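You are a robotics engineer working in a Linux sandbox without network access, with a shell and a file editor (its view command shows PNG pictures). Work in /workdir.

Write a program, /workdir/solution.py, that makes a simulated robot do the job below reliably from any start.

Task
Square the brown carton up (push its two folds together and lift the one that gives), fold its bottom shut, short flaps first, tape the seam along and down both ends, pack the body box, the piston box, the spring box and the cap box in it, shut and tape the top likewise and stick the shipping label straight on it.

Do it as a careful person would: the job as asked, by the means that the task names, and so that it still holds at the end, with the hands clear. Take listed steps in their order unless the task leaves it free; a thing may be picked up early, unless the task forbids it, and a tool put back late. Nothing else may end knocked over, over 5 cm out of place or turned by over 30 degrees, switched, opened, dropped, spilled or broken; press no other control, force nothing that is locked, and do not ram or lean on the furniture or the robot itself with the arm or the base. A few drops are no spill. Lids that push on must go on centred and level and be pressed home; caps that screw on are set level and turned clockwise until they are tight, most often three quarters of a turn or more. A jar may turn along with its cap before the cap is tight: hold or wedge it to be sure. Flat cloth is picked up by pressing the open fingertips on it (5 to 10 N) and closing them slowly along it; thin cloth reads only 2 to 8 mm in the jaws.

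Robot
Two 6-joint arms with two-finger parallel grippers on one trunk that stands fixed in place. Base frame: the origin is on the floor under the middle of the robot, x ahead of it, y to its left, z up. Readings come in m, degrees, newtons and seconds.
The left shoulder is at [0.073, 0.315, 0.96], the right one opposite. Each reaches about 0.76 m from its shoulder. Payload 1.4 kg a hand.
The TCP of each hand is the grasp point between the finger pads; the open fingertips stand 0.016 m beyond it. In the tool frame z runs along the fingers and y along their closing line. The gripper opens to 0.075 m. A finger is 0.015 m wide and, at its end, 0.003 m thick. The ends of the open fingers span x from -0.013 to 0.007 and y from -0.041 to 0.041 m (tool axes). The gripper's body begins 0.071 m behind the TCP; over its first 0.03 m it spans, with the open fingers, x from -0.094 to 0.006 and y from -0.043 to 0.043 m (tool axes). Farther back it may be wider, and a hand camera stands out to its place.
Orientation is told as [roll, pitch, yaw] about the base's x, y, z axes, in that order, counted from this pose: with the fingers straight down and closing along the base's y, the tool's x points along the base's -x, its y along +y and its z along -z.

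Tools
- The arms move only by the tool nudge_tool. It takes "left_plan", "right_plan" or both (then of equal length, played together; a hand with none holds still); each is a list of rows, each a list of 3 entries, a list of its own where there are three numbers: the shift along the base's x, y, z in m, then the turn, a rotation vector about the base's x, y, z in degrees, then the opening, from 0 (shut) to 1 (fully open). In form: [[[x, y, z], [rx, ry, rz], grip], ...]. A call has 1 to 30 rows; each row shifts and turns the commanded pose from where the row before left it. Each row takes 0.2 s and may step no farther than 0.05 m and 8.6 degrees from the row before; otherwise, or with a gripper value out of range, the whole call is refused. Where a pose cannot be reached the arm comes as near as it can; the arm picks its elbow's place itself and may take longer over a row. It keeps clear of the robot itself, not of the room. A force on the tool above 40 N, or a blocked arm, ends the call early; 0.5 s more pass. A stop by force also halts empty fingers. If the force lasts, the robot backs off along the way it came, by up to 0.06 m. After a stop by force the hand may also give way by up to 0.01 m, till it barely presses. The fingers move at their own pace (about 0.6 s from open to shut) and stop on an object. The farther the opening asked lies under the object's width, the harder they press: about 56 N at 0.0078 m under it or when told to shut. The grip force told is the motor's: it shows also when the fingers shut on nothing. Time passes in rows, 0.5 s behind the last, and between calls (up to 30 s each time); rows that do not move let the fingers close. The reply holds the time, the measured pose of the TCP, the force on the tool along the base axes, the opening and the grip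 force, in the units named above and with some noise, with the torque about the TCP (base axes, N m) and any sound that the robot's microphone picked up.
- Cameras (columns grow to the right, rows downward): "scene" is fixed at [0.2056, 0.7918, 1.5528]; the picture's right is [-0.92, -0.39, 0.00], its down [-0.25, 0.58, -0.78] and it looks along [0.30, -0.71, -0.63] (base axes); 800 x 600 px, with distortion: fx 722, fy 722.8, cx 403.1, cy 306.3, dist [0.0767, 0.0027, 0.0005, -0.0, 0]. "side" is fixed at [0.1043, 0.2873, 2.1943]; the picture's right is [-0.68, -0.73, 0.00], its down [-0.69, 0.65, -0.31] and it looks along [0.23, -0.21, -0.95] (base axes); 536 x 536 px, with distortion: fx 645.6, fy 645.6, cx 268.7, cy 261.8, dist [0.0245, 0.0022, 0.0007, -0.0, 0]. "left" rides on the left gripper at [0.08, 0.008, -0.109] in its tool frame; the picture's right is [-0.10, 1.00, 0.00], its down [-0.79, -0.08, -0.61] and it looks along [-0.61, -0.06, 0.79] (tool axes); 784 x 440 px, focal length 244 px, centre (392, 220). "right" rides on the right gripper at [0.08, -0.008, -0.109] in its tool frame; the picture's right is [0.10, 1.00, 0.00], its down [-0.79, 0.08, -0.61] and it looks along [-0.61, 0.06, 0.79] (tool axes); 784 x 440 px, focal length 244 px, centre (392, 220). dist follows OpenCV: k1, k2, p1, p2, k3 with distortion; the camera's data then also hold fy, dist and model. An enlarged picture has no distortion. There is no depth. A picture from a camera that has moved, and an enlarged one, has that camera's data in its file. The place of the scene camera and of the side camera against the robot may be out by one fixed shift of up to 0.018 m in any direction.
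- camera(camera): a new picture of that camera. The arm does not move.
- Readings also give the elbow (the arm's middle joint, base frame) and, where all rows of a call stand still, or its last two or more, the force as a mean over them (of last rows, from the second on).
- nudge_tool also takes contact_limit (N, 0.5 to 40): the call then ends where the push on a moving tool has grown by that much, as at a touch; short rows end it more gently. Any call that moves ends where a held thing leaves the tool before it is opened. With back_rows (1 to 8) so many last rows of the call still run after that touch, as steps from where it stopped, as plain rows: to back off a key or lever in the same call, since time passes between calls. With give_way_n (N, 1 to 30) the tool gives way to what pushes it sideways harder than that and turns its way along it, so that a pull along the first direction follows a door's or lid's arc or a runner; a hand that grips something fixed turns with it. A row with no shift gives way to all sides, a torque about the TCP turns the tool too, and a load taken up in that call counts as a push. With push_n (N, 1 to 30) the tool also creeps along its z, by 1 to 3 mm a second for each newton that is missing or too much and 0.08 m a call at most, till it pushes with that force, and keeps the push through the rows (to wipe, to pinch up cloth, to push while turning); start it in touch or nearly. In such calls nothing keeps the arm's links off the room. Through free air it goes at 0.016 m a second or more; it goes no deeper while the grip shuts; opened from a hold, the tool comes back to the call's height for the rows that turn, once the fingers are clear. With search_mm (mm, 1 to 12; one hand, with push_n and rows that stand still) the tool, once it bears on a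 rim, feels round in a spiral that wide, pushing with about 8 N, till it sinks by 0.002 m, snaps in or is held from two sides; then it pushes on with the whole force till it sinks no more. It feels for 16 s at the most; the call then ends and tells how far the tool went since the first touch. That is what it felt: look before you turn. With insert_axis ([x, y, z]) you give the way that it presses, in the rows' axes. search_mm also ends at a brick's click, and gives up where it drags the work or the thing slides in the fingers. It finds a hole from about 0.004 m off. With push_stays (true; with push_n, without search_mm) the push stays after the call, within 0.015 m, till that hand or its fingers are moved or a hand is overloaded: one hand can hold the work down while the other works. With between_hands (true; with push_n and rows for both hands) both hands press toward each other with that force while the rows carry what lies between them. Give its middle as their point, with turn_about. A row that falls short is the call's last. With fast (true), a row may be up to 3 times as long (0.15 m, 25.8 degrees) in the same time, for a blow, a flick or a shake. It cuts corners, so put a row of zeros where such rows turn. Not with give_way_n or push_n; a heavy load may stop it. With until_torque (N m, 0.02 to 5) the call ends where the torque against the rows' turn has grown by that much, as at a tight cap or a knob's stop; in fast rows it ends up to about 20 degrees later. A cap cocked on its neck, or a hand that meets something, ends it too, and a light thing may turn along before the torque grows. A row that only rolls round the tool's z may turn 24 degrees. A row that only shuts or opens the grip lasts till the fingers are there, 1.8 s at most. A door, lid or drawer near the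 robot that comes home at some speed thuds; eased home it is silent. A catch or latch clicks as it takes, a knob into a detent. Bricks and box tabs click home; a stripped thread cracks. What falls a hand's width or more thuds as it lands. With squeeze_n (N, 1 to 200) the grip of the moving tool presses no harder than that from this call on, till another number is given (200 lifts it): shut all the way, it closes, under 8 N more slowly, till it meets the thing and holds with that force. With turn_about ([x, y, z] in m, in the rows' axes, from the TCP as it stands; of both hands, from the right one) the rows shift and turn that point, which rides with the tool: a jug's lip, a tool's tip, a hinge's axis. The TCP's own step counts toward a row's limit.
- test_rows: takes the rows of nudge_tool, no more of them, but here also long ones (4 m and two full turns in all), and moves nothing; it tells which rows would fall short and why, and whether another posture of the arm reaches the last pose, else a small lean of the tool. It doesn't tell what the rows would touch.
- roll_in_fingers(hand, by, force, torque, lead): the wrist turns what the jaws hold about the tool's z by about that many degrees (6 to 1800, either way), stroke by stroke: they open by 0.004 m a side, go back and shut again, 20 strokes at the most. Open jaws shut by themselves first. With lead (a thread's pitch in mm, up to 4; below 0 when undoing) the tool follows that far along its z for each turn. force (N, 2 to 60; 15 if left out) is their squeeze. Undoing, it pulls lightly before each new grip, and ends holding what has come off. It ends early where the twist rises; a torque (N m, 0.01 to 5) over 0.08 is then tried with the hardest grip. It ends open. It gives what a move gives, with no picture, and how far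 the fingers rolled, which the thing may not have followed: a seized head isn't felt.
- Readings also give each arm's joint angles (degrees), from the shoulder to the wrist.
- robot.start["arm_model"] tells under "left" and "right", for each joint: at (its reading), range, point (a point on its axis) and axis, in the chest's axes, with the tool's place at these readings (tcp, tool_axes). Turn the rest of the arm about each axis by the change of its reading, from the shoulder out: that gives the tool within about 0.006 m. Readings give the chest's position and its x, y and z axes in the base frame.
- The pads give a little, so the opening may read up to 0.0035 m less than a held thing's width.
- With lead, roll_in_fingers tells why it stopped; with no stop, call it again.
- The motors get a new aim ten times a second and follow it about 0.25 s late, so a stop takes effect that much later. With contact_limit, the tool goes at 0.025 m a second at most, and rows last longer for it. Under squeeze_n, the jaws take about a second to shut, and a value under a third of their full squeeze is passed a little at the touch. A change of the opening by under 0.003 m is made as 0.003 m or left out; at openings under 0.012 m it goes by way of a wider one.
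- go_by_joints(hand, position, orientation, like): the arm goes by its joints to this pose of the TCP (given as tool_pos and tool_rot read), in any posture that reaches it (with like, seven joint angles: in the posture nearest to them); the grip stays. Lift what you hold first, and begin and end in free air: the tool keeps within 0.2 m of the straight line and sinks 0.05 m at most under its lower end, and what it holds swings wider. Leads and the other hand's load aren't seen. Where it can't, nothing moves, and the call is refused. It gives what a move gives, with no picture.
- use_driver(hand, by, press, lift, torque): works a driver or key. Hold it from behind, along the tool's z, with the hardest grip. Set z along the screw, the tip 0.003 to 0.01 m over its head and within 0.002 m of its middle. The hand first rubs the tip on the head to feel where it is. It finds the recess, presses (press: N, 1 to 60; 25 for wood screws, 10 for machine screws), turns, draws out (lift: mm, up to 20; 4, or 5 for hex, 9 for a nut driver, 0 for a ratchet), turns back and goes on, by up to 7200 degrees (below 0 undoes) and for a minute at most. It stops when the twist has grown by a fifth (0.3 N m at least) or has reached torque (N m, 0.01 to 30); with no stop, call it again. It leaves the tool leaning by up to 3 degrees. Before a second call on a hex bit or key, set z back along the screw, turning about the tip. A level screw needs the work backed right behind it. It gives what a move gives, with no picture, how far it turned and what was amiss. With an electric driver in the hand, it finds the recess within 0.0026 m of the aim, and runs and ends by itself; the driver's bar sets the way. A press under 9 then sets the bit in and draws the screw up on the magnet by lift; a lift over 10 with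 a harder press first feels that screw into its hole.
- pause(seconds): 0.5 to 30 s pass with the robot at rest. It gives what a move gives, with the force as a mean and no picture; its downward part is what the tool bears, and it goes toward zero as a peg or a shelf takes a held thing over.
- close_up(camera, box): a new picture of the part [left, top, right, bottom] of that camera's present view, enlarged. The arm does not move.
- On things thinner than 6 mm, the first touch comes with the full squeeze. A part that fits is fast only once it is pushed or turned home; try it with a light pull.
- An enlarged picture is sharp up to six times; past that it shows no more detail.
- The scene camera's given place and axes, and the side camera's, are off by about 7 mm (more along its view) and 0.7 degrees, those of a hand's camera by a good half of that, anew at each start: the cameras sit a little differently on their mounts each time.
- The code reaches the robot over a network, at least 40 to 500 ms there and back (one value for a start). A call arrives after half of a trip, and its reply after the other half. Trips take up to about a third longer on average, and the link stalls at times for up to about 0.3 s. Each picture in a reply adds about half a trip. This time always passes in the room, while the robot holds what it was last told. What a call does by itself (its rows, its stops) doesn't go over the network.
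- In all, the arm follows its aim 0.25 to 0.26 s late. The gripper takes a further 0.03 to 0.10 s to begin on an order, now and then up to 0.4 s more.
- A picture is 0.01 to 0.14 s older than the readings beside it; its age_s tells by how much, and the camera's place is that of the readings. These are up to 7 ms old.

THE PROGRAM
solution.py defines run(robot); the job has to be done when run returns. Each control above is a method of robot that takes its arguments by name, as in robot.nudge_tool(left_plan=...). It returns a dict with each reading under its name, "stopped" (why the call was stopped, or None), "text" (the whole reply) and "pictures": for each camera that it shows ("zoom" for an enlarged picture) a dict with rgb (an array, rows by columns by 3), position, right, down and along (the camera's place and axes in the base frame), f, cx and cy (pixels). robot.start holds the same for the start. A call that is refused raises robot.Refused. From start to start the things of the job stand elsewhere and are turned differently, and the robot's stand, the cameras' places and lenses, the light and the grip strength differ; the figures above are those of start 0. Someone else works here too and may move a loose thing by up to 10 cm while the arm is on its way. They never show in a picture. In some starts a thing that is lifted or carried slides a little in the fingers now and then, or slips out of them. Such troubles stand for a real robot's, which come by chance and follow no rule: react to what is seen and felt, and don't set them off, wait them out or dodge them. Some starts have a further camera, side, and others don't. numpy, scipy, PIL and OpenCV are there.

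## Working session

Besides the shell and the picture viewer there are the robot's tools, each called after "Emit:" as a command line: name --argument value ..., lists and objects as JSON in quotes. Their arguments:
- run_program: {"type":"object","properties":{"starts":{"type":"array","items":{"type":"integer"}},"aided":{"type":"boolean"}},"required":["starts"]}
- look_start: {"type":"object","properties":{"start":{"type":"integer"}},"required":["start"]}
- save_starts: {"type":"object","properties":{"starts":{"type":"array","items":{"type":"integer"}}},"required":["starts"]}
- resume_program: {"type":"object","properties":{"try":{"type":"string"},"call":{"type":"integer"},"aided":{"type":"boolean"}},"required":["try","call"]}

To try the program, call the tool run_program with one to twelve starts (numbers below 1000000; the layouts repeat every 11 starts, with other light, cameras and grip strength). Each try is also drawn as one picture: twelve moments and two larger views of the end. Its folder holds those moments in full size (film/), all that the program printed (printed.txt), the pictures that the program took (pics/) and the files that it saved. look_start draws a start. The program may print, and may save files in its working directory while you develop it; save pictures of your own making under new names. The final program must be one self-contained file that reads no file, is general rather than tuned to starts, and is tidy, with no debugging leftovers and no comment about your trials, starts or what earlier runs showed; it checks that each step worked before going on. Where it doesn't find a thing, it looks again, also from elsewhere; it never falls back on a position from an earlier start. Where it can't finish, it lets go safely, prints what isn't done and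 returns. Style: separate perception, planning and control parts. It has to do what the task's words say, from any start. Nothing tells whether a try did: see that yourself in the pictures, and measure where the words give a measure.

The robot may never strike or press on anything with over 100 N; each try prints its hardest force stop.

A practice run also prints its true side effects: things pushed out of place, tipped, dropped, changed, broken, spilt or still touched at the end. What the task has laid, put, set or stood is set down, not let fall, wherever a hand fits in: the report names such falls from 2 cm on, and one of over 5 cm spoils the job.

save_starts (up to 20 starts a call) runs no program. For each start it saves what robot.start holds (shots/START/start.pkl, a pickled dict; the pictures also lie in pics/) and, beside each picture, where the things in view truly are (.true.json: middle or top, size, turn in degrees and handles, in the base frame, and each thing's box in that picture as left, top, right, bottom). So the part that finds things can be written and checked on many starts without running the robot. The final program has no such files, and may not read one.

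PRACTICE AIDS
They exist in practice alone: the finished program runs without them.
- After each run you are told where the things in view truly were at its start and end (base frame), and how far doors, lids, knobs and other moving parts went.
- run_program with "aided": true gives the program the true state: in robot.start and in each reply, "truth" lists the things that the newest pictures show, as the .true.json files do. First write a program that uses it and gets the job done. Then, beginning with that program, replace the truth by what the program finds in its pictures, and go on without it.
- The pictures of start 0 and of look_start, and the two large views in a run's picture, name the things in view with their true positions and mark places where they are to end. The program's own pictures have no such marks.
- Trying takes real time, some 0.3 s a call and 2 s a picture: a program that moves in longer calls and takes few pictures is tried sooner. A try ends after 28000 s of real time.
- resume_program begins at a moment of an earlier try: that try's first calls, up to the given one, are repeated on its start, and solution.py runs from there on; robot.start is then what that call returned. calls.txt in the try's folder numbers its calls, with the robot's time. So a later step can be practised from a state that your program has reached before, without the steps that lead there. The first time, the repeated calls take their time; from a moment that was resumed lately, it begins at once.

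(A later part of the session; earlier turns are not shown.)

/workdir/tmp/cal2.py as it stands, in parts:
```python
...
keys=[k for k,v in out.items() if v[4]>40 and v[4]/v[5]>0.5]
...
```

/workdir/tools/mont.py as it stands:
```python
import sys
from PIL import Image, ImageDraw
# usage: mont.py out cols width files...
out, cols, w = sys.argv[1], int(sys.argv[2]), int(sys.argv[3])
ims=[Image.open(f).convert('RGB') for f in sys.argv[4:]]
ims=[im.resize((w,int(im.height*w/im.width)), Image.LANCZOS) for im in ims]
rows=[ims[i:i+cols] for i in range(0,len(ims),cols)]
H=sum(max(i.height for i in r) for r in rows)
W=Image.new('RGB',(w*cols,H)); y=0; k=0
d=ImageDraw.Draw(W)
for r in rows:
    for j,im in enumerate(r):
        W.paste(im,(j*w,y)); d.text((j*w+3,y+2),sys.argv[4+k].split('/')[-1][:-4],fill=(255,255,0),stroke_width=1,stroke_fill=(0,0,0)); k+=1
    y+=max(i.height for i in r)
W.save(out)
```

```bash
cd /workdir && sed -n 74,142p src/space.py; grep -n "^def \|^class " src/plan.py; grep -n "world\.edge" src/*.py
```

```text
    spheres = np.empty((LINKS + len(shape), 4))
    spheres[:LINKS - 1, :3], spheres[:LINKS, 3] = LINK_SHARES @ points[1:5], 0.044
    spheres[LINKS - 1, :3] = points[4] + 0.048 * SIDE[hand] * axes[4]
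    spheres[LINKS:, :3], spheres[LINKS:, 3] = tool * shape[:, :3], shape[:, 3]
    return spheres


def clearance(a, b):
    """Least gap between two sets of spheres."""
    return (np.sqrt(((a[:, None, :3] - b[None, :, :3]) ** 2).sum(axis=2)) - a[:, None, 3] - b[None, :, 3]).min()


def ease(room, left=None, right=None, shapes=None, fingers=None, apart=0.035):
    """How freely the arms stand at these poses: 1 is ample, 0 is just enough.

    The fingers, which are meant to touch the work, are only kept clear of the room `fingers`."""
    marks, arms = [], []
    for hand, pose in (('left', left), ('right', right)):
        if pose is not None:
            q, margin = inverse(hand, pose)
            spheres = arm_spheres(hand, q, (shapes or {}).get(hand, SHUT_HAND))
            marks += [(margin - 4) / 14, (room.gap(spheres[7:FINGERS.start]) - 0.005) / 0.025,
                      (room.gap(spheres[KNUCKLES]) + 0.001) / 0.008]
            if len(spheres) > FINGERS.stop and fingers is not None:
                marks.append((fingers.gap(spheres[FINGERS.stop:]) - 0.005) / 0.02)
            if fingers is not None:
                marks.append(fingers.gap(spheres[FINGERS]) / 0.015)
            spheres[FINGERS, 3] -= 0.008
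            arms.append(spheres)
    if len(arms) == 2:
        marks.append((clearance(*arms) - apart) / 0.04)
    return blend(marks)


def blend(marks):
    """One mark for many: a little under the least of them."""
    marks = np.asarray(marks, float)
    return marks.min() - math.log(np.exp(8 * (marks.min() - marks)).sum()) / 8


def best(score, bounds, rounds=30, tries=2, enough=0.8):
    """The parameters within the bounds that score highest, by an evolution strategy, and their score."""
    low, high = np.array(bounds, float).T
    chance, count = np.random.default_rng(0), 12 + 3 * len(low)
    weights = np.log(count // 3 + 0.5) - np.log(np.arange(count // 3) + 1)
    weights /= weights.sum()
    top, top_mark = None, -np.inf
    for _ in range(tries):
        middle, spread = np.full(len(low), 0.5), np.eye(len(low)) * 0.09
        for k in range(rounds):
            trials = middle + chance.normal(size=(count * (1 if k else 3), len(low))) @ np.linalg.cholesky(spread).T
            trials = np.clip(trials, 0, 1)
            marks = np.array([score(*(low + trial * (high - low))) for trial in trials])
            order = np.argsort(-marks)[:len(weights)]
            if marks[order[0]] > top_mark:
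                top, top_mark = trials[order[0]], marks[order[0]]
            steps = trials[order] - middle
            middle, spread = middle + weights @ steps, 0.65 * spread + 0.35 * (steps.T * weights) @ steps
            if k > 4 and marks[order[0]] - marks[order[-1]] < 0.015:
                break
        if top_mark > enough:
            break
    return low + top * (high - low), top_mark


def standing_off(room, hand, pose, shift, shape=SHUT_HAND):
    """A free pose for the hand, as near as may be to this pose shifted."""
    def score(*values):
        free = ease(room, **{hand: nudged(pose.shifted(shift), values)}, shapes={hand: shape}, fingers=room)
10:def natural(hand, point, lean, swing, roll):
18:def touching(point, axes, tip=FINGERTIP):
23:def pressing(point, axes, way, opening=0.0):
30:def pad_of(axes, way):
35:def outline(boxes, spacing=0.03):
44:def placed(pose, spheres):
53:def flat_pose(x, y, yaw):
58:class Squaring:
96:def gun_spheres():
107:def gun_grasp(facing, lean, along):
113:def lying_gun(x, y, yaw, height=0.0):
120:def gun_ease(world, gun, grasp):
131:def plan_gun_stand(world):
145:def plan_gun_turn(world, taping_grasp):
170:def flap_grasp(flap, end, facing, along, slant, depth):
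175:def plan_blank(world):
195:class Dragging:
236:def standing_pose(x, y, seam, end):
242:def rim_of(carton):
252:def resting_marks(world, clutter, carton):
259:def flap_face(rim, outward, fold, radius, along):
268:def upper_flap(carton, outward):
275:def rooms_with(world, states):
282:def body_box(world):
288:class Turning:
313:class FlapCarrying(Turning):
365:class FlapSliding(FlapCarrying):
372:class Tipping:
427:def work_place(world, end):
437:def goods_grasp(facing, along, lean):
442:def goods_ease(room, box, grasp):
449:def room_without(world, name):
453:class Packing:
492:def plan_goods_grasp(world, name, hold):
498:def plan_goods_turn(world, name, hold):
523:class Folding:
569:class ShortFolding(Folding):
592:class LongFolding(Folding):
633:class Taping:
684:class Labelling:
738:def plan_look(room, hand, target, eye, shape=OPEN_HAND):
753:def plan_survey(world, hand, start, count=10):
src/plan.py:127:        marks += [(clutter.gap(placed(gun, GUN_SPHERES)) - 0.004) / 0.015, (gun.p[0] - world.edge - 0.045) / 0.03]
src/plan.py:138:        return blend([gun_ease(world, gun, gun_grasp(1, *grasp)), 0.55]) - 10 * intrusion - 3 * (x - world.edge) + 0.02 * grasp[0]
src/plan.py:140:    values, mark = best(score, [(world.edge + 0.05, world.edge + 0.15), (home[1] - 0.05, home[1] + 0.03), (155, 190)] + GUN_GRASPS[1])
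src/plan.py:141:    log('   plan stand', values, mark, gun_ease(world, lying_gun(*values[:3]), gun_grasp(1, *values[3:])), values[:2] - (world.edge, home[1]))  #DEV
src/plan.py:157:    place = [(world.edge + 0.05, world.edge + 0.3), (world.gun_home.p[1] - 0.03, world.tray.p[1] - 0.15)]
src/plan.py:184:                 (squaring.pin(-0.03, 0).p[0] - world.edge - 0.015) / 0.02]
src/plan.py:189:    bounds = [(world.edge + 0.14, world.edge + 0.3), (middle[1] - 0.06, middle[1] + 0.04), (-110, -70)] + Squaring.BOUNDS
src/plan.py:223:            marks = [ease(room, *pair, fingers=clutter) for pair in hands] + [(pose.p[0] - world.edge - 0.01) / 0.02 for pair in hands for pose in pair]
src/plan.py:256:    return [(clutter.gap(bulk) - 0.018) / 0.02, (bulk[:, 0].min() + overhang - world.edge - 0.01) / 0.02]
src/plan.py:430:    return max(0.44, world.edge + (0.075 if end > 0 else 0.088)), y, 67 + 145 * y if end > 0 else 90, end
```

```bash
cd /workdir && sed -n 330,776p src/plan.py
```

```text
        boxes = carton_boxes(Pose(), world.opening, world.flaps)
        walls = [wall for wall in wall_frames(90) if abs(world.flaps.get((wall, end), 0)) < 25]
        card = {wall: Room([part.moved(Pose(-BODY_MIDDLE)) for name, part in boxes.items() if name != (wall, end)]) for wall in walls}

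        def way(turn, hand, wall, facing, *values):
            x, y, more = values[7:] or (0, 0, 0)
            place = Pose(goal * BODY_MIDDLE + (x, y, 0), rot(Z, turn + more) @ goal.R) * Pose(-BODY_MIDDLE)
            return cls(world.carton, place, hand, flap_grasp(boxes[wall, end], end, facing, *values[:3]), *values[3:7])

        def judge(turn, hand, wall, facing, *values):
            plan = way(turn, hand, wall, facing, *values)
            stages, marks, detour = [(0, 0, 0.05), (0, 0), (1,), (1, 0, 0.05)], [1.2], 0.0
            if len(values) > 3:
                stages, (marks, detour) = stages + [(0.25,), (0.5,), (0.75,)], plan.marks(passed, box)
            if len(values) > 7:
                marks += resting_marks(world, clutter, plan.goal)
            marks += [(card[wall].gap(placed(plan.grasp.backed(off), FLAP_HAND)) - 0.005) / 0.012 for off in (0, 0.025)]
            marks += [ease(room, **{hand: plan.hand(*stage)}, shapes={hand: FLAP_HAND}, fingers=room) for stage in stages]
            return blend(marks), detour + 0.002 * abs(plan.yaw) + 2 * abs(values[0]) + 0.002 * abs(values[1]) + 25 * max(0.0, 0.028 - values[2])

        def score(*values):
            return np.subtract(*judge(*values))

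        kinds = list(itertools.product(turns, SIDE, walls, (1, -1)))
        rough = {kind: max(score(*kind, along, slant, 0.022) for along in (-0.03, 0, 0.03) for slant in range(-54, 55, 18)) for kind in kinds}
        options = []
        for kind in sorted(kinds, key=rough.get, reverse=True)[:4]:
            options.append((kind, *best(lambda *values: score(*kind, *values), cls.GRASP + cls.BOUNDS + list(slack), 24, 1)))
            if not -1.1 < max(option[2] for option in options) < 0.25:
                break
        kind, values, _ = max(options, key=lambda option: option[2])
        log('   plan flap carry', values.round(3), kind, judge(*kind, *values)[0])  #DEV
        return way(*kind, *values), judge(*kind, *values)[0]


class FlapSliding(FlapCarrying):
    """The carton stays on the table. Once packed, it is too heavy for a flap's crease."""

    BOUNDS = [(-0.05, 0.05), (-0.05, 0.05), (0.0, 1e-4), (-10, 10)]
    CLEAR = 0.001


class Tipping:
    """Each hand presses one finger pad on a long wall, near the upper corner of the near end, and they lift it.
    The carton swivels between the pads, rolls over the far edge of its flaps and comes to lie on its far end."""

    PIVOT, REACH = vec(-0.08, 0, 0.024), WIDTH / 2 + CARD / 2
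    STRUT = vec(LENGTH / 2 + CARD, 0, -DEPTH / 2 - FLAP) - PIVOT
    CREST = math.degrees(math.atan2(STRUT[0], -STRUT[2]))
    SHAPES = {hand: OPEN_HAND for hand in SIDE}
    BOUNDS = 2 * [(35, 60), (-25, 25), (-50, 20), (-20, 60)] + [(-0.06, 0.1), (-0.06, 0.1), (-35, 10)]
    HANDY = 0.57, 0.0, -42

    def __init__(self, world, *values):
        self.turns, self.move = np.reshape(values[:8], (2, 4)), np.array(values[8:])
        along = world.carton.R[:, 0] * np.sign(world.carton.R[0, 0])
        self.start = Pose(world.carton * BODY_MIDDLE, rot(Z, heading(along))) * Pose(self.PIVOT)
        self.carton = self.start.inv() * world.carton
        self.box = body_box(world).moved(self.carton * Pose(BODY_MIDDLE))

    def body(self, tilt, lift=0.0):
        """The axes at the pivot, y toward the left hand, when the carton is tilted so far."""
        x, y, yaw = min(1.0, tilt / self.CREST) * self.move
        strut, turn = rot(Y, tilt) @ self.STRUT, rot(Z, yaw) @ self.start.R
        place = vec(*self.start.p[:2] + (x, y), TABLE_Z - strut[2] + lift) + max(0.0, -strut[0]) * turn[:, 0]
        return Pose(place, turn @ rot(Y, tilt))

    def hands(self, tilt, lift=0.0, off=0.0):
        """Both hands, so far off the walls, and the way from the right one to the left."""
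        body, poses = self.body(tilt, lift), []
        for side, (slant, twist, first, more) in zip(SIDE.values(), self.turns):
            axes = rot(Y, first + tilt / 90 * more - tilt) @ rot(X, -side * slant) @ TOOL_DOWN @ rot(Z, twist)
            poses.append(body * touching(side * (self.REACH + off) * Y, axes, pad_of(axes, -side * Y)))
        return *poses, body.R[:, 1]

    @classmethod
    def plan(cls, world):
        clutter, room = Room(world.clutter()), Room([TABLE] + world.clutter())

        def score(*values):
            plan, marks = cls(world, *values), [1.0]
            corners = np.column_stack([plan.box.corners(), np.zeros(8)])
            for tilt, off in ((0, 0.012), (0, 0), (28, 0), (cls.CREST, 0), (90, 0), (90, 0.012)):
                body, (left, right, across) = plan.body(tilt), plan.hands(tilt, 0, off)
                card = Room([plan.box.moved(body)])
                idle = np.array([(*(pose * pad_of(pose.R, side * across)), 0.007) for pose, side in ((left, 1), (right, -1))])
                marks += [ease(room.plus([plan.box.moved(body)]), left, right, cls.SHAPES, clutter), (card.gap(idle) - 0.004) / 0.01,
                          (clutter.gap(placed(body, corners)) - 0.012) / 0.015]
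            marks += [(clutter.gap(placed(plan.body(cls.CREST) * Pose(R=rot(Y, swing)), corners)) - 0.012) / 0.015 for swing in (25, 50)]
            awkward = np.abs(np.subtract((*body.p[:2], heading(across) - 90), cls.HANDY)) @ (6, 1, 0.02)
            return blend(marks) - 0.01 * np.abs(plan.turns[:, 1]).sum() - awkward

        values, mark = best(score, cls.BOUNDS, 30, 2, 0.4)
        log('   plan tip', values.round(2), mark)  #DEV
        return cls(world, *values), mark


def work_place(world, end):
    """Where the carton is to stand, with this end up, for its short flaps and for packing: x, y and the seam's heading."""
    y = min(max(0.06 if end > 0 else 0.02, world.gun.p[1] + 0.19), world.tray.p[1] - 0.25)
    return max(0.44, world.edge + (0.075 if end > 0 else 0.088)), y, 67 + 145 * y if end > 0 else 90, end


GOODS_WIDE, GOODS_NARROW = 0.068, 0.055
GOODS_SPHERES = np.array([(x, y, 0, GOODS_HALF[2]) for x in (-0.007, 0.007) for y in (-0.027, 0, 0.027)])


def goods_grasp(facing, along, lean):
    """The tool in a box's axes, across it: so far toward its camera's side and leaning so that the camera rises."""
    return Pose(R=rot(Z, 90 * facing)) * Pose((along, 0, GOODS_HALF[2] - 0.001), axes_zx(rot(Y, -lean) @ -Z, X))


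def goods_ease(room, box, grasp):
    """How well the left hand can take or leave a box here."""
    shapes = {'left': hand_spheres(GOODS_WIDE)}
    return blend([ease(room, (box * grasp).shifted(lift * Z), shapes=shapes) for lift in (0, 0.05)]
                 + [room.gap(placed(box * grasp, shapes['left'])) / 0.008])


def room_without(world, name):
    return Room([TABLE] + world.fixtures() + world.carton_boxes() + [Box(pose, GOODS_HALF) for other, pose in world.goods.items() if other != name])


class Packing:
    """The left hand sets a box down in one quarter of the carton. The hand is nearly as long as the carton,
    so it holds the box by one end and goes in leaning, with its camera toward that quarter's end."""

    SHAPE, HOVER = hand_spheres(GOODS_NARROW), 0.01
    BOUNDS = [(-0.028, -0.005), (8, 25), (0.05, 0.055), (0.031, 0.038), (-14, 14), (-6, 6), (-6, 6), (-0.04, 0.04), (-0.04, 0.04)] + 3 * [(-20, 20)]

    def __init__(self, world, quarter, along, lean, x, y, roll, pitch, yaw, *entry):
        self.hold, rim = (along, lean), rim_of(world.carton)[0]
        self.grasp, turn = goods_grasp(1, along, lean), rot(Z, yaw - 90 * quarter[0])
        axes = turn @ rot(Y, roll) @ rot(X, pitch)
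        self.end = rim * Pose((quarter[0] * x, quarter[1] * y, CARD - DEPTH + self.HOVER + np.abs(axes[2]) @ GOODS_HALF), axes)
        self.rest = rim * Pose((quarter[0] * x, quarter[1] * y, CARD - DEPTH + GOODS_HALF[2]), turn)
        self.above = nudged(self.end, np.array((*entry[:2], DEPTH + FLAP + 0.004, *entry[2:])))
        self.cost = 0.01 * math.hypot(roll, pitch) + 0.003 * np.linalg.norm(entry[2:])

    def box(self, share):
        """The box on its way from over the carton (0) to its floor (1)."""
        pose = self.above.toward(self.end, min(1.0, 1.5 * share))
        return Pose((*pose.p[:2], np.interp(share, (0, 1), (self.above.p[2], self.end.p[2]))), pose.R)

    @classmethod
    def plan(cls, world, name, quarter):
        sides = Room([Box(pose, GOODS_HALF) for other, pose in world.goods.items() if other != name]
                     + [Box(box.frame * Pose(-0.05 * Z), box.half + 0.05 * Z)
                        for key, box in carton_boxes(world.carton, 90, world.flaps).items() if key[1] != -1])

        def score(*values):
            plan, marks = cls(world, quarter, *values), [1.0]
            for share in (0, 0.25, 0.45, 0.65, 0.85, 1):
                q, margin = inverse('left', plan.box(share) * plan.grasp)
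                marks += [(margin - 4) / 12, sides.gap(arm_spheres('left', q, cls.SHAPE)[7:]) / 0.01, sides.gap(placed(plan.box(share), GOODS_SPHERES)) / 0.01]
            return blend(marks) - plan.cost

        values, mark = best(score, cls.BOUNDS, 24, 2, 0.1)
        log('   plan pack', name, quarter, values.round(3), mark)  #DEV
        return cls(world, quarter, *values), mark


def plan_goods_grasp(world, name, hold):
    """The way round in which a box is best taken with this hold, and how well that goes."""
    room = room_without(world, name)
    return max(((facing, goods_ease(room, world.goods[name], goods_grasp(facing, *hold))) for facing in (1, -1)), key=lambda option: option[1])


def plan_goods_turn(world, name, hold):
    """A place on the tray where a box can be taken with this hold, and the grasp that brings it there."""
    room, box = room_without(world, name), world.goods[name]
    others = Room([Box(pose, GOODS_HALF) for other, pose in world.goods.items() if other != name])

    def place(x, y, turn):
        return Pose((*(world.tray * vec(x, y, 0))[:2], box.p[2]), rot(Z, turn) @ box.R)

    def score(facing, x, y, turn, along, lean):
        goal, grasp = place(x, y, turn), goods_grasp(facing, along, lean)
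        corners = Box(goal, GOODS_HALF).corners()
        marks = [goods_ease(room, pose, grasp) for pose in (box, goal)] + [max(goods_ease(room, goal, goods_grasp(way, *hold)) for way in (1, -1))]
        marks += [(others.gap(placed(goal, GOODS_SPHERES)) - 0.008) / 0.01, *((TRAY_HALF - np.abs(world.tray.inv() * corners).max(axis=0))[:2] / 0.008)]
        return blend(marks + [1.0]) - 3 * abs(along)

    facing = plan_goods_grasp(world, name, (0, -15))[0]
    values, mark = best(lambda *values: score(facing, *values), [(-0.06, 0.06), (-0.09, 0.09), (-95, 95), (-0.02, 0.025), (-35, 5)], 16, 2, 0.3)
    log('   plan goods turn', name, values.round(3), mark)  #DEV
    return place(*values[:3]), goods_grasp(facing, *values[3:])


SEAM_OPENING = 0.028
SEAM_HAND = hand_spheres(SEAM_OPENING)


class Folding:
    """Each hand pushes one of two opposite flaps in, so that the pushes cancel."""

    def __init__(self, world, last):
        self.rim, self.last, self.along = rim_of(world.carton)[0], last, 0.0

    def way(self, hand):
        """The way from the rim's middle to this hand's flap."""
        return self.AXIS * SIDE[hand] * np.sign(self.rim.R[1] @ self.AXIS)

    def radius(self, fold):
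        return np.interp(fold, *self.RADII)

    def hand(self, hand, fold, off=0.0, radius=None):
        """The hand so far off the flap at this fold."""
        point, inward = flap_face(self.rim, self.way(hand), fold, radius or self.radius(fold), self.along)
        return self.contact(hand, fold, point - off * inward, inward)

    def push(self, hand, fold):
        """The push that the flap takes at this fold."""
        return flap_face(self.rim, self.way(hand), fold, 0, 0)[1] * self.MOMENT / self.radius(fold)

    def reached(self, hand, tip):
        """The fold of the flap when the hand's fingertips are here, and how far they have slid toward its crease."""
        fold = min(range(-10, int(self.last) + 10, 2), key=lambda fold: np.linalg.norm(self.hand(hand, fold) * FINGERTIP - tip))
        meant, outer = (self.hand(hand, fold, 0, self.radius(fold) + more) * FINGERTIP for more in (0, 0.01))
        return fold, (meant - tip) @ unit(outer - meant)

    def marks(self, rooms):
        return [ease(room, *(self.hand(hand, fold) for hand, fold in zip(SIDE, folds)), self.SHAPES) for folds, room in rooms.items()]

    @classmethod
    def plan(cls, world, last):
        stages = cls.stages(last)
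        ways = [cls(world, last, *np.mean(cls.BOUNDS, axis=1)).way(hand) for hand in SIDE]
        rooms = dict(zip(stages, rooms_with(world, [zip(ways, folds) for folds in stages])))

        def score(*values):
            plan = cls(world, last, *values)
            return blend(plan.marks(rooms) + [1.2]) - plan.cost

        values, mark = best(score, cls.BOUNDS, 24, 2, 0.2)
        log('   plan fold', values.round(2), mark)  #DEV
        return cls(world, last, *values), mark


class ShortFolding(Folding):
    """Both short flaps go in together. The spread fingertips keep the walls square."""

    AXIS, MOMENT, RADII = X, 0.28, ((0, 90), (0.06, 0.06))
    OPENINGS = {'left': 0.06, 'right': 0.06}
    SHAPES = {hand: hand_spheres(opening) for hand, opening in OPENINGS.items()}
    BOUNDS = 2 * [(45, 68), (5, 58), (-20, 20), (-20, 20)]

    def __init__(self, world, last, *values):
        super().__init__(world, last)
        self.leans = {'left': values[:4], 'right': values[4:]}
        self.cost = 0.008 * np.abs(values[2:4] + values[6:]).sum()

    @staticmethod
    def stages(last):
        return [(fold, fold) for fold in np.linspace(0, last, 4)]

    def contact(self, hand, fold, point, inward):
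        lean, sideways = (np.interp(fold, (0, self.last), self.leans[hand][k:k + 2]) for k in (0, 2))
        axes = self.rim.R @ rot(self.way(hand), sideways) @ aim(heading(-self.way(hand)), lean)
        return pressing(point, axes, inward, self.OPENINGS[hand])


class LongFolding(Folding):
    """The right hand folds its flap with one finger and hooks the other over the carton's edge, while the left hand braces.
    Then the left hand folds its own, takes it anew, open across the seam, and ends with a finger on each flap."""

    AXIS, MOMENT, RADII, BRACE, HOOK = Y, 0.36, ((55, 80), (0.06, 0.054)), 0.032, 0.054
    OPENINGS = {'left': 0.0, 'right': FULL_OPENING}
    SHAPES = {hand: hand_spheres(opening) for hand, opening in OPENINGS.items()}
    BOUNDS = NATURAL + [(5, 50), (17, 24), (-10, 10), (-0.035, 0.0), (0.055, 0.082), (10, 42)]

    def __init__(self, world, last, *values):
        super().__init__(world, last)
        self.near = -np.sign(self.rim.R[0, 0])
        self.along, self.place, self.lean = self.near * values[6], self.near * values[7], values[8]
        self.turns = {'left': natural('left', self.rim.p, *values[:3]), 'right': self.across('right', *values[3:6])}
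        self.cost = 0.005 * abs(values[5]) + 3 * abs(values[6])

    @staticmethod
    def stages(last):
        return [(0, 0), (0, 45), (0, 90), (45, 90), (90, 90)]

    def across(self, hand, lean, tilt=0.0, twist=0.0):
        """Tool axes that close across the seam, leaning along it and tilted away from the other hand."""
        return self.rim.R @ rot(X, -self.way(hand)[1] * tilt) @ aim(heading(-self.near * X) + twist, lean)

    def contact(self, hand, fold, point, inward):
        axes = self.turns[hand]
        outward = axes[:, 1] * np.sign(axes[:, 1] @ self.rim.R @ self.way(hand))
        return pressing(point, axes, inward).shifted(self.OPENINGS[hand] / 2 * outward)

    def seam_hand(self, fold, off=0.0):
        """The left hand across the seam, with one finger so far off its flap at this fold, and the way into the flap."""
        way = self.way('left')
        point, inward = flap_face(self.rim, way, fold, (WIDTH - SEAM_OPENING) / 2, self.place)
        return pressing(point - off * inward, self.across('left', self.lean), inward).shifted(-SEAM_OPENING / 2 * self.rim.R @ way), inward

    def marks(self, rooms):
        shapes, hook = {**self.SHAPES, 'left': SEAM_HAND}, self.hand('right', 90)
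        return super().marks(rooms) + [ease(rooms[90, 90], self.seam_hand(*stage)[0], hook, shapes) for stage in ((40, 0.01), (90, 0))] + [
            ease(rooms[0, 0], self.hand('left', 0, 0, self.BRACE))]


class Taping:
    """The roller goes up the far end, along the seam and down the near end, while the left hand holds the carton.

    Places are those of the roller's axle, in the axes of the rim."""

    END, TOP, DROP = LENGTH / 2 + CARD + 0.008, 0.009, 0.055
    BOUNDS = [(0, 14), (0, 40), (54, 70), (-0.05, 0.06)] + NATURAL

    def __init__(self, rim, grasp, first_tilt, middle_tilt, last_tilt, place, *turns):
        self.rim, self.grasp = Pose(rim.p, axes_zx(Z, -np.sign(rim.R[0, 0]) * rim.R[:, 0])), grasp
        self.tilts, self.shift = (first_tilt, middle_tilt, last_tilt), np.zeros(3)
        point = self.rim * vec(place, -WIDTH / 2 + 0.018, CARD / 2)
        self.steady, self.cost = pressing(point, natural('left', point, *turns), -Z), 2 * abs(place)

    def hand(self, place, height, tilt=None):
        """At no tilt the gun's nose points down; with more, the handle leads."""
        tilt = np.interp(place, (-self.END, -0.04, self.END - 0.02), self.tilts) if tilt is None else tilt
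        axes = self.rim.R @ np.column_stack([-Z, -X, Y]) @ rot(Z, tilt)
        return touching(self.rim * (vec(place, 0, height) + self.shift), axes, ROLLER) * self.grasp

    def mark(self, clutter, seam_hold=None):
        half = (LENGTH / 2 + CARD, WIDTH / 2 + CARD, (self.rim.p[2] - TABLE_Z) / 2)
        room, gun = clutter.plus([Box(self.rim * Pose(-half[2] * Z), half)]), hand_spheres(0.022, placed(self.grasp.inv(), GUN_SPHERES))
        early = [self.hand(-self.END - 0.022, -self.DROP), self.hand(-self.END - 0.022, 0.01), self.hand(-0.05, self.TOP)]
        late = [self.hand(place, self.TOP) for place in (-0.05, 0.02, self.END)] + [self.hand(self.END + 0.005, -self.DROP, tilt) for tilt in (None, 30)]
        marks = [ease(room, seam_hold, hand, {'left': SEAM_HAND, 'right': gun}, None) for hand in early]
        marks += [ease(room, right=early[0], shapes={'right': gun}, fingers=clutter)]
        return blend(marks + [ease(room, self.steady, hand, {'right': gun}, None) for hand in late] + [1.2]) - self.cost

    @classmethod
    def plan(cls, world, grasp, seam_hold):
        rim, clutter = rim_of(world.carton)[0], Room(world.clutter(gun=False) + [TABLE])
        values, mark = best(lambda *values: cls(rim, grasp, *values).mark(clutter, seam_hold), cls.BOUNDS, enough=0.3)
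        log('   plan tape', values.round(2), mark)  #DEV
        return cls(rim, grasp, *values), mark

    @classmethod
    def place(cls, world, grasp, end):
        """Where the carton is to stand, with this end up, for its long flaps and the tape: x, y and the seam's heading."""
        clutter, things = Room(world.clutter(gun=False) + [TABLE]), Room(world.clutter())

        def score(x, y, seam, *values):
            carton = standing_pose(x, y, seam, end)
            marks = [cls(rim_of(carton)[0], grasp, *values).mark(clutter), 0.6] + resting_marks(world, things, carton)
            return blend(marks) - 0.003 * abs(seam - 160) - 0.5 * math.hypot(x - 0.46, y)

        values, mark = best(score, [(0.42, 0.6), (-0.08, 0.16), (150, 175)] + cls.BOUNDS, enough=0.2)
        log('   plan tape place', values.round(2), mark)  #DEV
        return (*values[:3], end)


class Labelling:
    """The right hand lifts the label's free tab with one finger, pinches it and lays the label on a top flap, far end first.
    The left hand pins it there while the right draws its finger off the glue, and then rubs it down.

    A label's axes have y along it, away from the tab."""

    GAP, BITE, TAB, ASIDE, PIN = 0.026, 0.013, 0.038, 0.031, 0.042
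    BOUNDS = [(35, 56), (30, 50), (-25, 25)] + NATURAL
    SHAPES = {'right': hand_spheres(GAP)}

    def __init__(self, label, top, facing, side, first_pitch, last_pitch, skew, *turns):
        self.label, self.facing, self.pitches, self.skew = label, facing, (first_pitch, last_pitch), skew
        along = top.R[:, 0] * np.sign(top.R[0, 0])
        self.goal = Pose(top.p, axes_zy(Z, along)) * Pose((side * self.ASIDE, 0, 0))
        self.rub_axes = natural('left', self.goal.p, *turns)

    def pinch(self, label, pitch, ahead, height, opening=0.0):
        """The right hand with the end of a label's tab on its lower finger, so far from where that end lies when flat."""
        axes = label.R @ rot(X, -pitch) @ rot(Z, self.skew) @ axes_zx(Y, self.facing * X)
        return touching(label * vec(0, ahead - LABEL_HALF[1], height), axes, FINGERTIP - (0, np.sign(axes[2, 1]) * opening / 2, self.BITE))

    def taking(self, ahead, height, opening=0.0):
        return self.pinch(self.label, self.pitches[0], ahead, height, opening)

    def laying(self, slope, lift=0.0, opening=0.0):
        """The right hand when the label's far end is in its place and the part beyond the tab rises toward it at this slope."""
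        rise = vec(0, 1, 0) * 2 * LABEL_HALF[1] - (2 * LABEL_HALF[1] - self.TAB) * (rot(X, -slope) @ Y) - self.TAB * (rot(X, -self.pitches[1]) @ Y)
        return self.pinch(self.goal, self.pitches[1], rise[1], rise[2] + lift, opening)

    def rub(self, x, y, height=0.0):
        return pressing(self.goal * vec(x, y, height), self.rub_axes, -Z)

    @classmethod
    def plan(cls, world, top):
        room = world.room()

        def score(*values):
            plan = cls(world.label, top, *values)
            poses = [plan.taking(*place, cls.GAP) for place in ((-0.025, 0.02), (0, -0.007), (0, 0.1))] + [plan.laying(50, 0.03)]
            marks = [ease(room, right=pose, shapes=cls.SHAPES) for pose in poses]
            marks += [ease(room, plan.rub(0, cls.PIN), plan.laying(0).backed(back), cls.SHAPES, apart=0.025) for back in (0, 0.03)]
            marks += [ease(room, plan.rub(x, y, 0.01)) for x in (-0.025, 0.025) for y in (-0.05, 0.05)]
            return blend(marks + [0.8]) - 0.01 * (sum(plan.pitches) + abs(plan.skew))

        options = [(kind, *best(lambda *values: score(*kind, *values), cls.BOUNDS, 12, 1)) for kind in itertools.product((1, -1), repeat=2)]
        kind, values, mark = max(options, key=lambda option: option[2])
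        log('   plan label', kind, values.round(1), mark + 0.01 * sum(values[:2]))  #DEV
        return cls(world.label, top, *kind, *values)


CAMERA_AXES = np.array([[0, 1, 0], [-0.79, 0, -0.61], [-0.61, 0, 0.79]]).T
CAMERA = {hand: Pose((0.08, 0.008 * side, -0.109), rot(Z, 5.7 * side) @ axes_zx(CAMERA_AXES[:, 2], Y)) for hand, side in SIDE.items()}


def plan_look(room, hand, target, eye, shape=OPEN_HAND):
    """A free pose from which the hand's camera, near the place `eye`, has the target in the open part of its picture."""
    def pose(x, y, z, *turns):
        return touching(eye + (x, y, z), natural(hand, eye, *turns), CAMERA[hand].p)

    def score(*values):
        right, down, along = (pose(*values) * CAMERA[hand]).inv() * target
        off = math.hypot(math.atan2(right, along) / 2, math.atan2(down, along) + 0.36)
        return blend([ease(room, **{hand: pose(*values)}, shapes={hand: shape}, fingers=room), 0.6]) - 3 * off ** 2 - 6 * np.linalg.norm(values[:3])

    values, mark = best(score, [(-0.1, 0.1)] * 3 + [(-30, 80)] + NATURAL[1:], 20, 2, 0.2)
    log('   plan look', values.round(2), mark)  #DEV
    return pose(*values)


def plan_survey(world, hand, start, count=10):
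    """Poses, as unlike each other as can be, from which the hand's camera has several things in view."""
    room, chance = world.room(), np.random.default_rng(0)
    other = arm_spheres(OTHER[hand], inverse(OTHER[hand], REST[OTHER[hand]])[0], OPEN_HAND)
    marks = np.vstack([world.carton * BLANK_RIM[::8, :3], *(pose.p for pose in world.goods.values()), world.gun * ROLL, world.gun * HANDLE, world.label.p])
    options = []
    for _ in range(4000):
        point = chance.uniform((0.28, -0.2, 0.82), (0.62, 0.4, 1.04)) * (1, SIDE[hand], 1)
        pose = Pose(point, natural(hand, point, *chance.uniform(*np.transpose(NATURAL))))
        q, margin = inverse(hand, pose)
        right, down, along = ((pose * CAMERA[hand]).inv() * marks).T
        seen = (along < 0.5) & (np.abs(right) < 1.45 * along) & (down > -0.8 * along) & (down < np.maximum(0, 1.5 * np.abs(right) - 0.9 * along))
        if margin > 8 and seen.sum() >= 6:
            spheres = arm_spheres(hand, q, OPEN_HAND)
            if min(room.gap(spheres[7:]), clearance(spheres, other) - 0.02) > 0.045:
                options.append(q)
    options, chosen = np.array(options), [start]
    for _ in range(count):
        chosen.append(options[np.linalg.norm((options[:, None] - chosen) * (1.5, 2, 1.5, 1, 1.2, 0.8), axis=2).min(axis=1).argmax()])
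    way, left = chosen[:1], chosen[1:]
    while left:
        way.append(left.pop(np.argmin([np.abs(q - way[-1]).max() for q in left])))
    log('   plan survey', hand, len(options))  #DEV
    return [forward(hand, q) for q in way[1:]]
```

```bash
cd /workdir && cat tmp/cal2.py; ls runs/067_start0 | head -20; python3 - <<'E'
import pickle
d=pickle.load(open('runs/067_start0/v05_left.pkl','rb'))
print(d['pic']); print(d['state'].keys()); print(d['truth'].keys()); print(d['truth']['brown carton']); print(d['truth'].get('shipping label'))
E
python3 tools/mont.py tmp/m.png 4 450 runs/067_start{0,1,2,3,4,5,6,7,8,9,10,17}/v00_scene.png
```

```text
import io,contextlib
with contextlib.redirect_stdout(io.StringIO()): exec(open('/workdir/tmp/cal.py').read())
def grav(hand,q):
    tool,pts,axes=chain(hand,q)
    ms=[((pts[1]+pts[2])/2,1.5,2),((pts[2]+pts[3])/2,1.0,3),((pts[3]+pts[4])/2,0.45,4),(tool*vec(-0.044,0,-0.14),0.4,5),(tool*vec(-0.02,0,-0.09),0.7,6)]
    t=np.zeros(6)
    for c,m,n in ms:
        t[:n]+=(np.cross(c-pts[:n],-9.8*m*Z)*axes[:n]).sum(1)
    return t
keys=[k for k,v in out.items() if v[4]>40 and v[4]/v[5]>0.5]
groups=sorted({k[:2] for k in keys}); print(len(keys))
for k in keys:
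    v=out[k]; mount=forward(k[1],v[0]).inv()*Pose(v[1],v[2]); out[k]=v+(mount,grav(k[1],v[0]))
print(out[keys[0]][8],out[keys[5]][8],out[keys[0]][8].R)
print(np.array([out[k][9] for k in keys[:20]]).round(2))
def cam(k,p,mode):
    v=out[k]; g=groups.index(k[:2]); a=p[18*g:18*g+18]; c=p[18*len(groups):]
    q=v[0]+a[:6]
    if mode>=1: q=q+c[:6]*v[9]
    if mode>=2: q=q+c[6:12]*np.tanh(v[9]/0.05)
    if mode>=3: q=q+a[12:18]*np.tanh(v[9]/0.05)
    return forward(k[1],q)*v[8]*Pose(a[6:9]*1e-3,from_rotvec(a[9:12]))
for mode in range(4):
    def res(p): return np.concatenate([out[k][6].misses(out[k][7],cam(k,p,mode)) for k in keys])
    sp=np.r_[np.tile(np.r_[[2]*6,[2.5]*3,[0.4]*3,[0.3]*6],len(groups)),[0.3,.3,.3,2,2,2],[0.5]*6]
    p=np.zeros(len(sp))
    for s in (8,3,1): p=solve(res,p,sp,np.zeros(len(sp)),s,2)
    e=res(p); print('mode',mode,'median',np.median(abs(e)),'<1',(abs(e)<1).mean(),'<2',(abs(e)<2).mean(),p[-12:].round(2))
    D=[]
    for k in keys:
        v=out[k]; own=nudged(Pose(v[1],v[2]),v[3])*v[8].inv(); mod=cam(k,p,mode)*v[8].inv()
        D.append(np.r_[1000*(own.p-mod.p),rotvec(own.R@mod.R.T)])
    print('  tcp rms',np.sqrt((np.array(D)**2).mean(0)).round(2),'med',np.median(abs(np.array(D)),0).round(2))
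    for g,G in enumerate(groups): print('  ',G,p[18*g:18*g+(18 if mode==3 else 12)].round(1))
calls.txt
film
film.png
log.txt
pics
printed.txt
solution.py
v00_scene.pkl
v00_scene.png
v01_side.pkl
v01_side.png
v02_left.pkl
v02_left.png
v03_right.pkl
v03_right.png
v04_left.pkl
v04_left.png
v05_left.pkl
v05_left.png
v06_left.pkl
{'position': array([0.4482, 0.347 , 1.0649]), 'right': array([-0.852 ,  0.0352, -0.5224]), 'down': array([ 0.0933,  0.9919, -0.0854]), 'along': array([ 0.5152, -0.1215, -0.8484]), 'f': 244.5, 'cx': 392.0, 'cy': 220.0, 'age_s': 0.05}
dict_keys(['stopped', 'text', 'clock', 'left_tool_pos', 'left_tool_rot', 'left_force', 'left_moment', 'left_width', 'left_gripper_force', 'left_joint angles', 'left_elbow', 'right_tool_pos', 'right_tool_rot', 'right_force', 'right_moment', 'right_width', 'right_gripper_force', 'right_joint angles', 'right_elbow', "left joints allow a turn about the tool's z of", 'chest position', 'chest axes'])
dict_keys(['brown carton', 'body box', 'inside', 'piston box', 'spring box', 'cap box', 'shipping label', 'back bottom flap', 'right bottom flap', 'back wall', 'front bottom flap', 'left bottom flap', 'back top flap', 'left wall', 'front top flap', 'left top flap', 'label feeder', 'grey goods tray', 'red tape gun', 'right wall', 'orange t-shirt', 'shirt basket'])
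{'name': 'brown carton', 'centre': [0.534, 0.087, 0.742], 'size': [0.21, 0.096, 0.004], 'yaw': -106.0, 'tilt': 0, 'foot_top_z': [0.74, 0.743]}
{'name': 'shipping label', 'centre': [0.503, -0.382, 0.815], 'size': [0.076, 0.114, 0.0], 'yaw': -115.0, 'tilt': 0, 'foot_top_z': [0.814, 0.816]}
```

View /workdir/tmp/m.png

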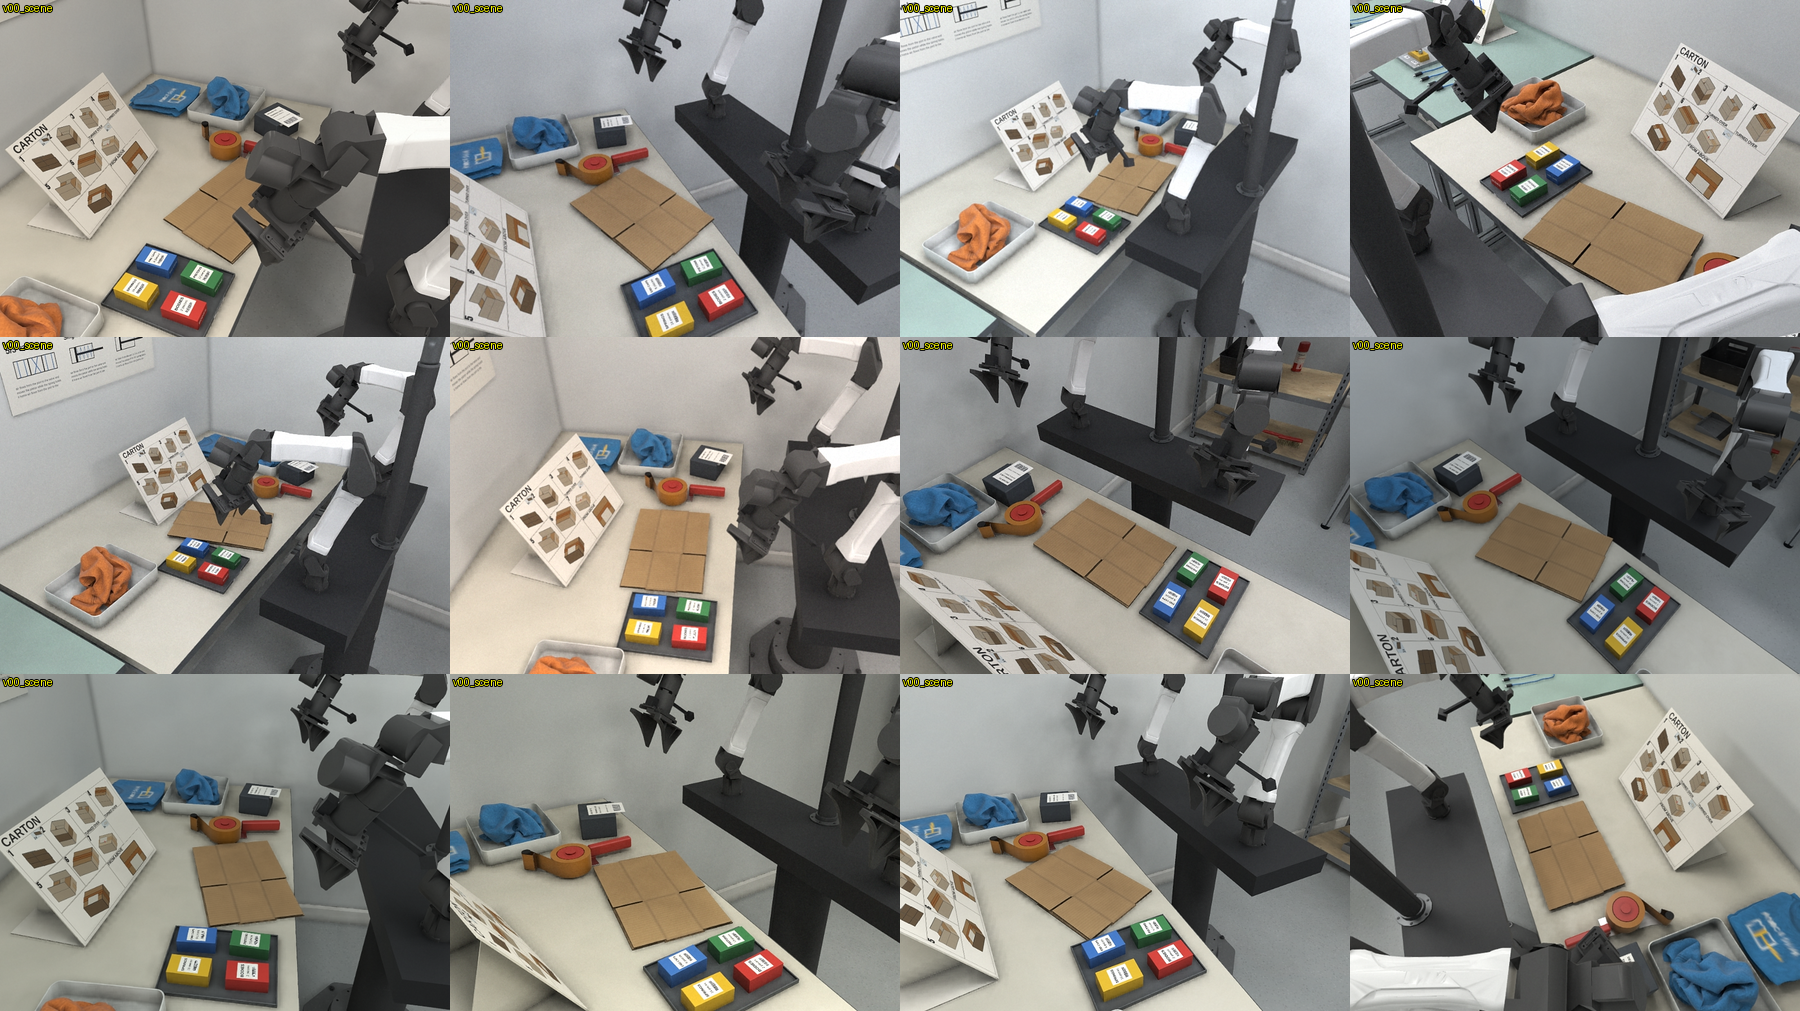

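```bash
cd /workdir && python3 tools/mont.py tmp/m.png 6 300 runs/067_start{0,1,2,3,4,5,6,7,8,9,10,17}/v01_side.png;  python3 tools/mont.py tmp/m2.png 4 450 runs/067_start{0,1,4,6,9,10}/v0{2_left,3_right}.png; ls shots/*/pics/*side.png | wc -l
```

```text
20
```

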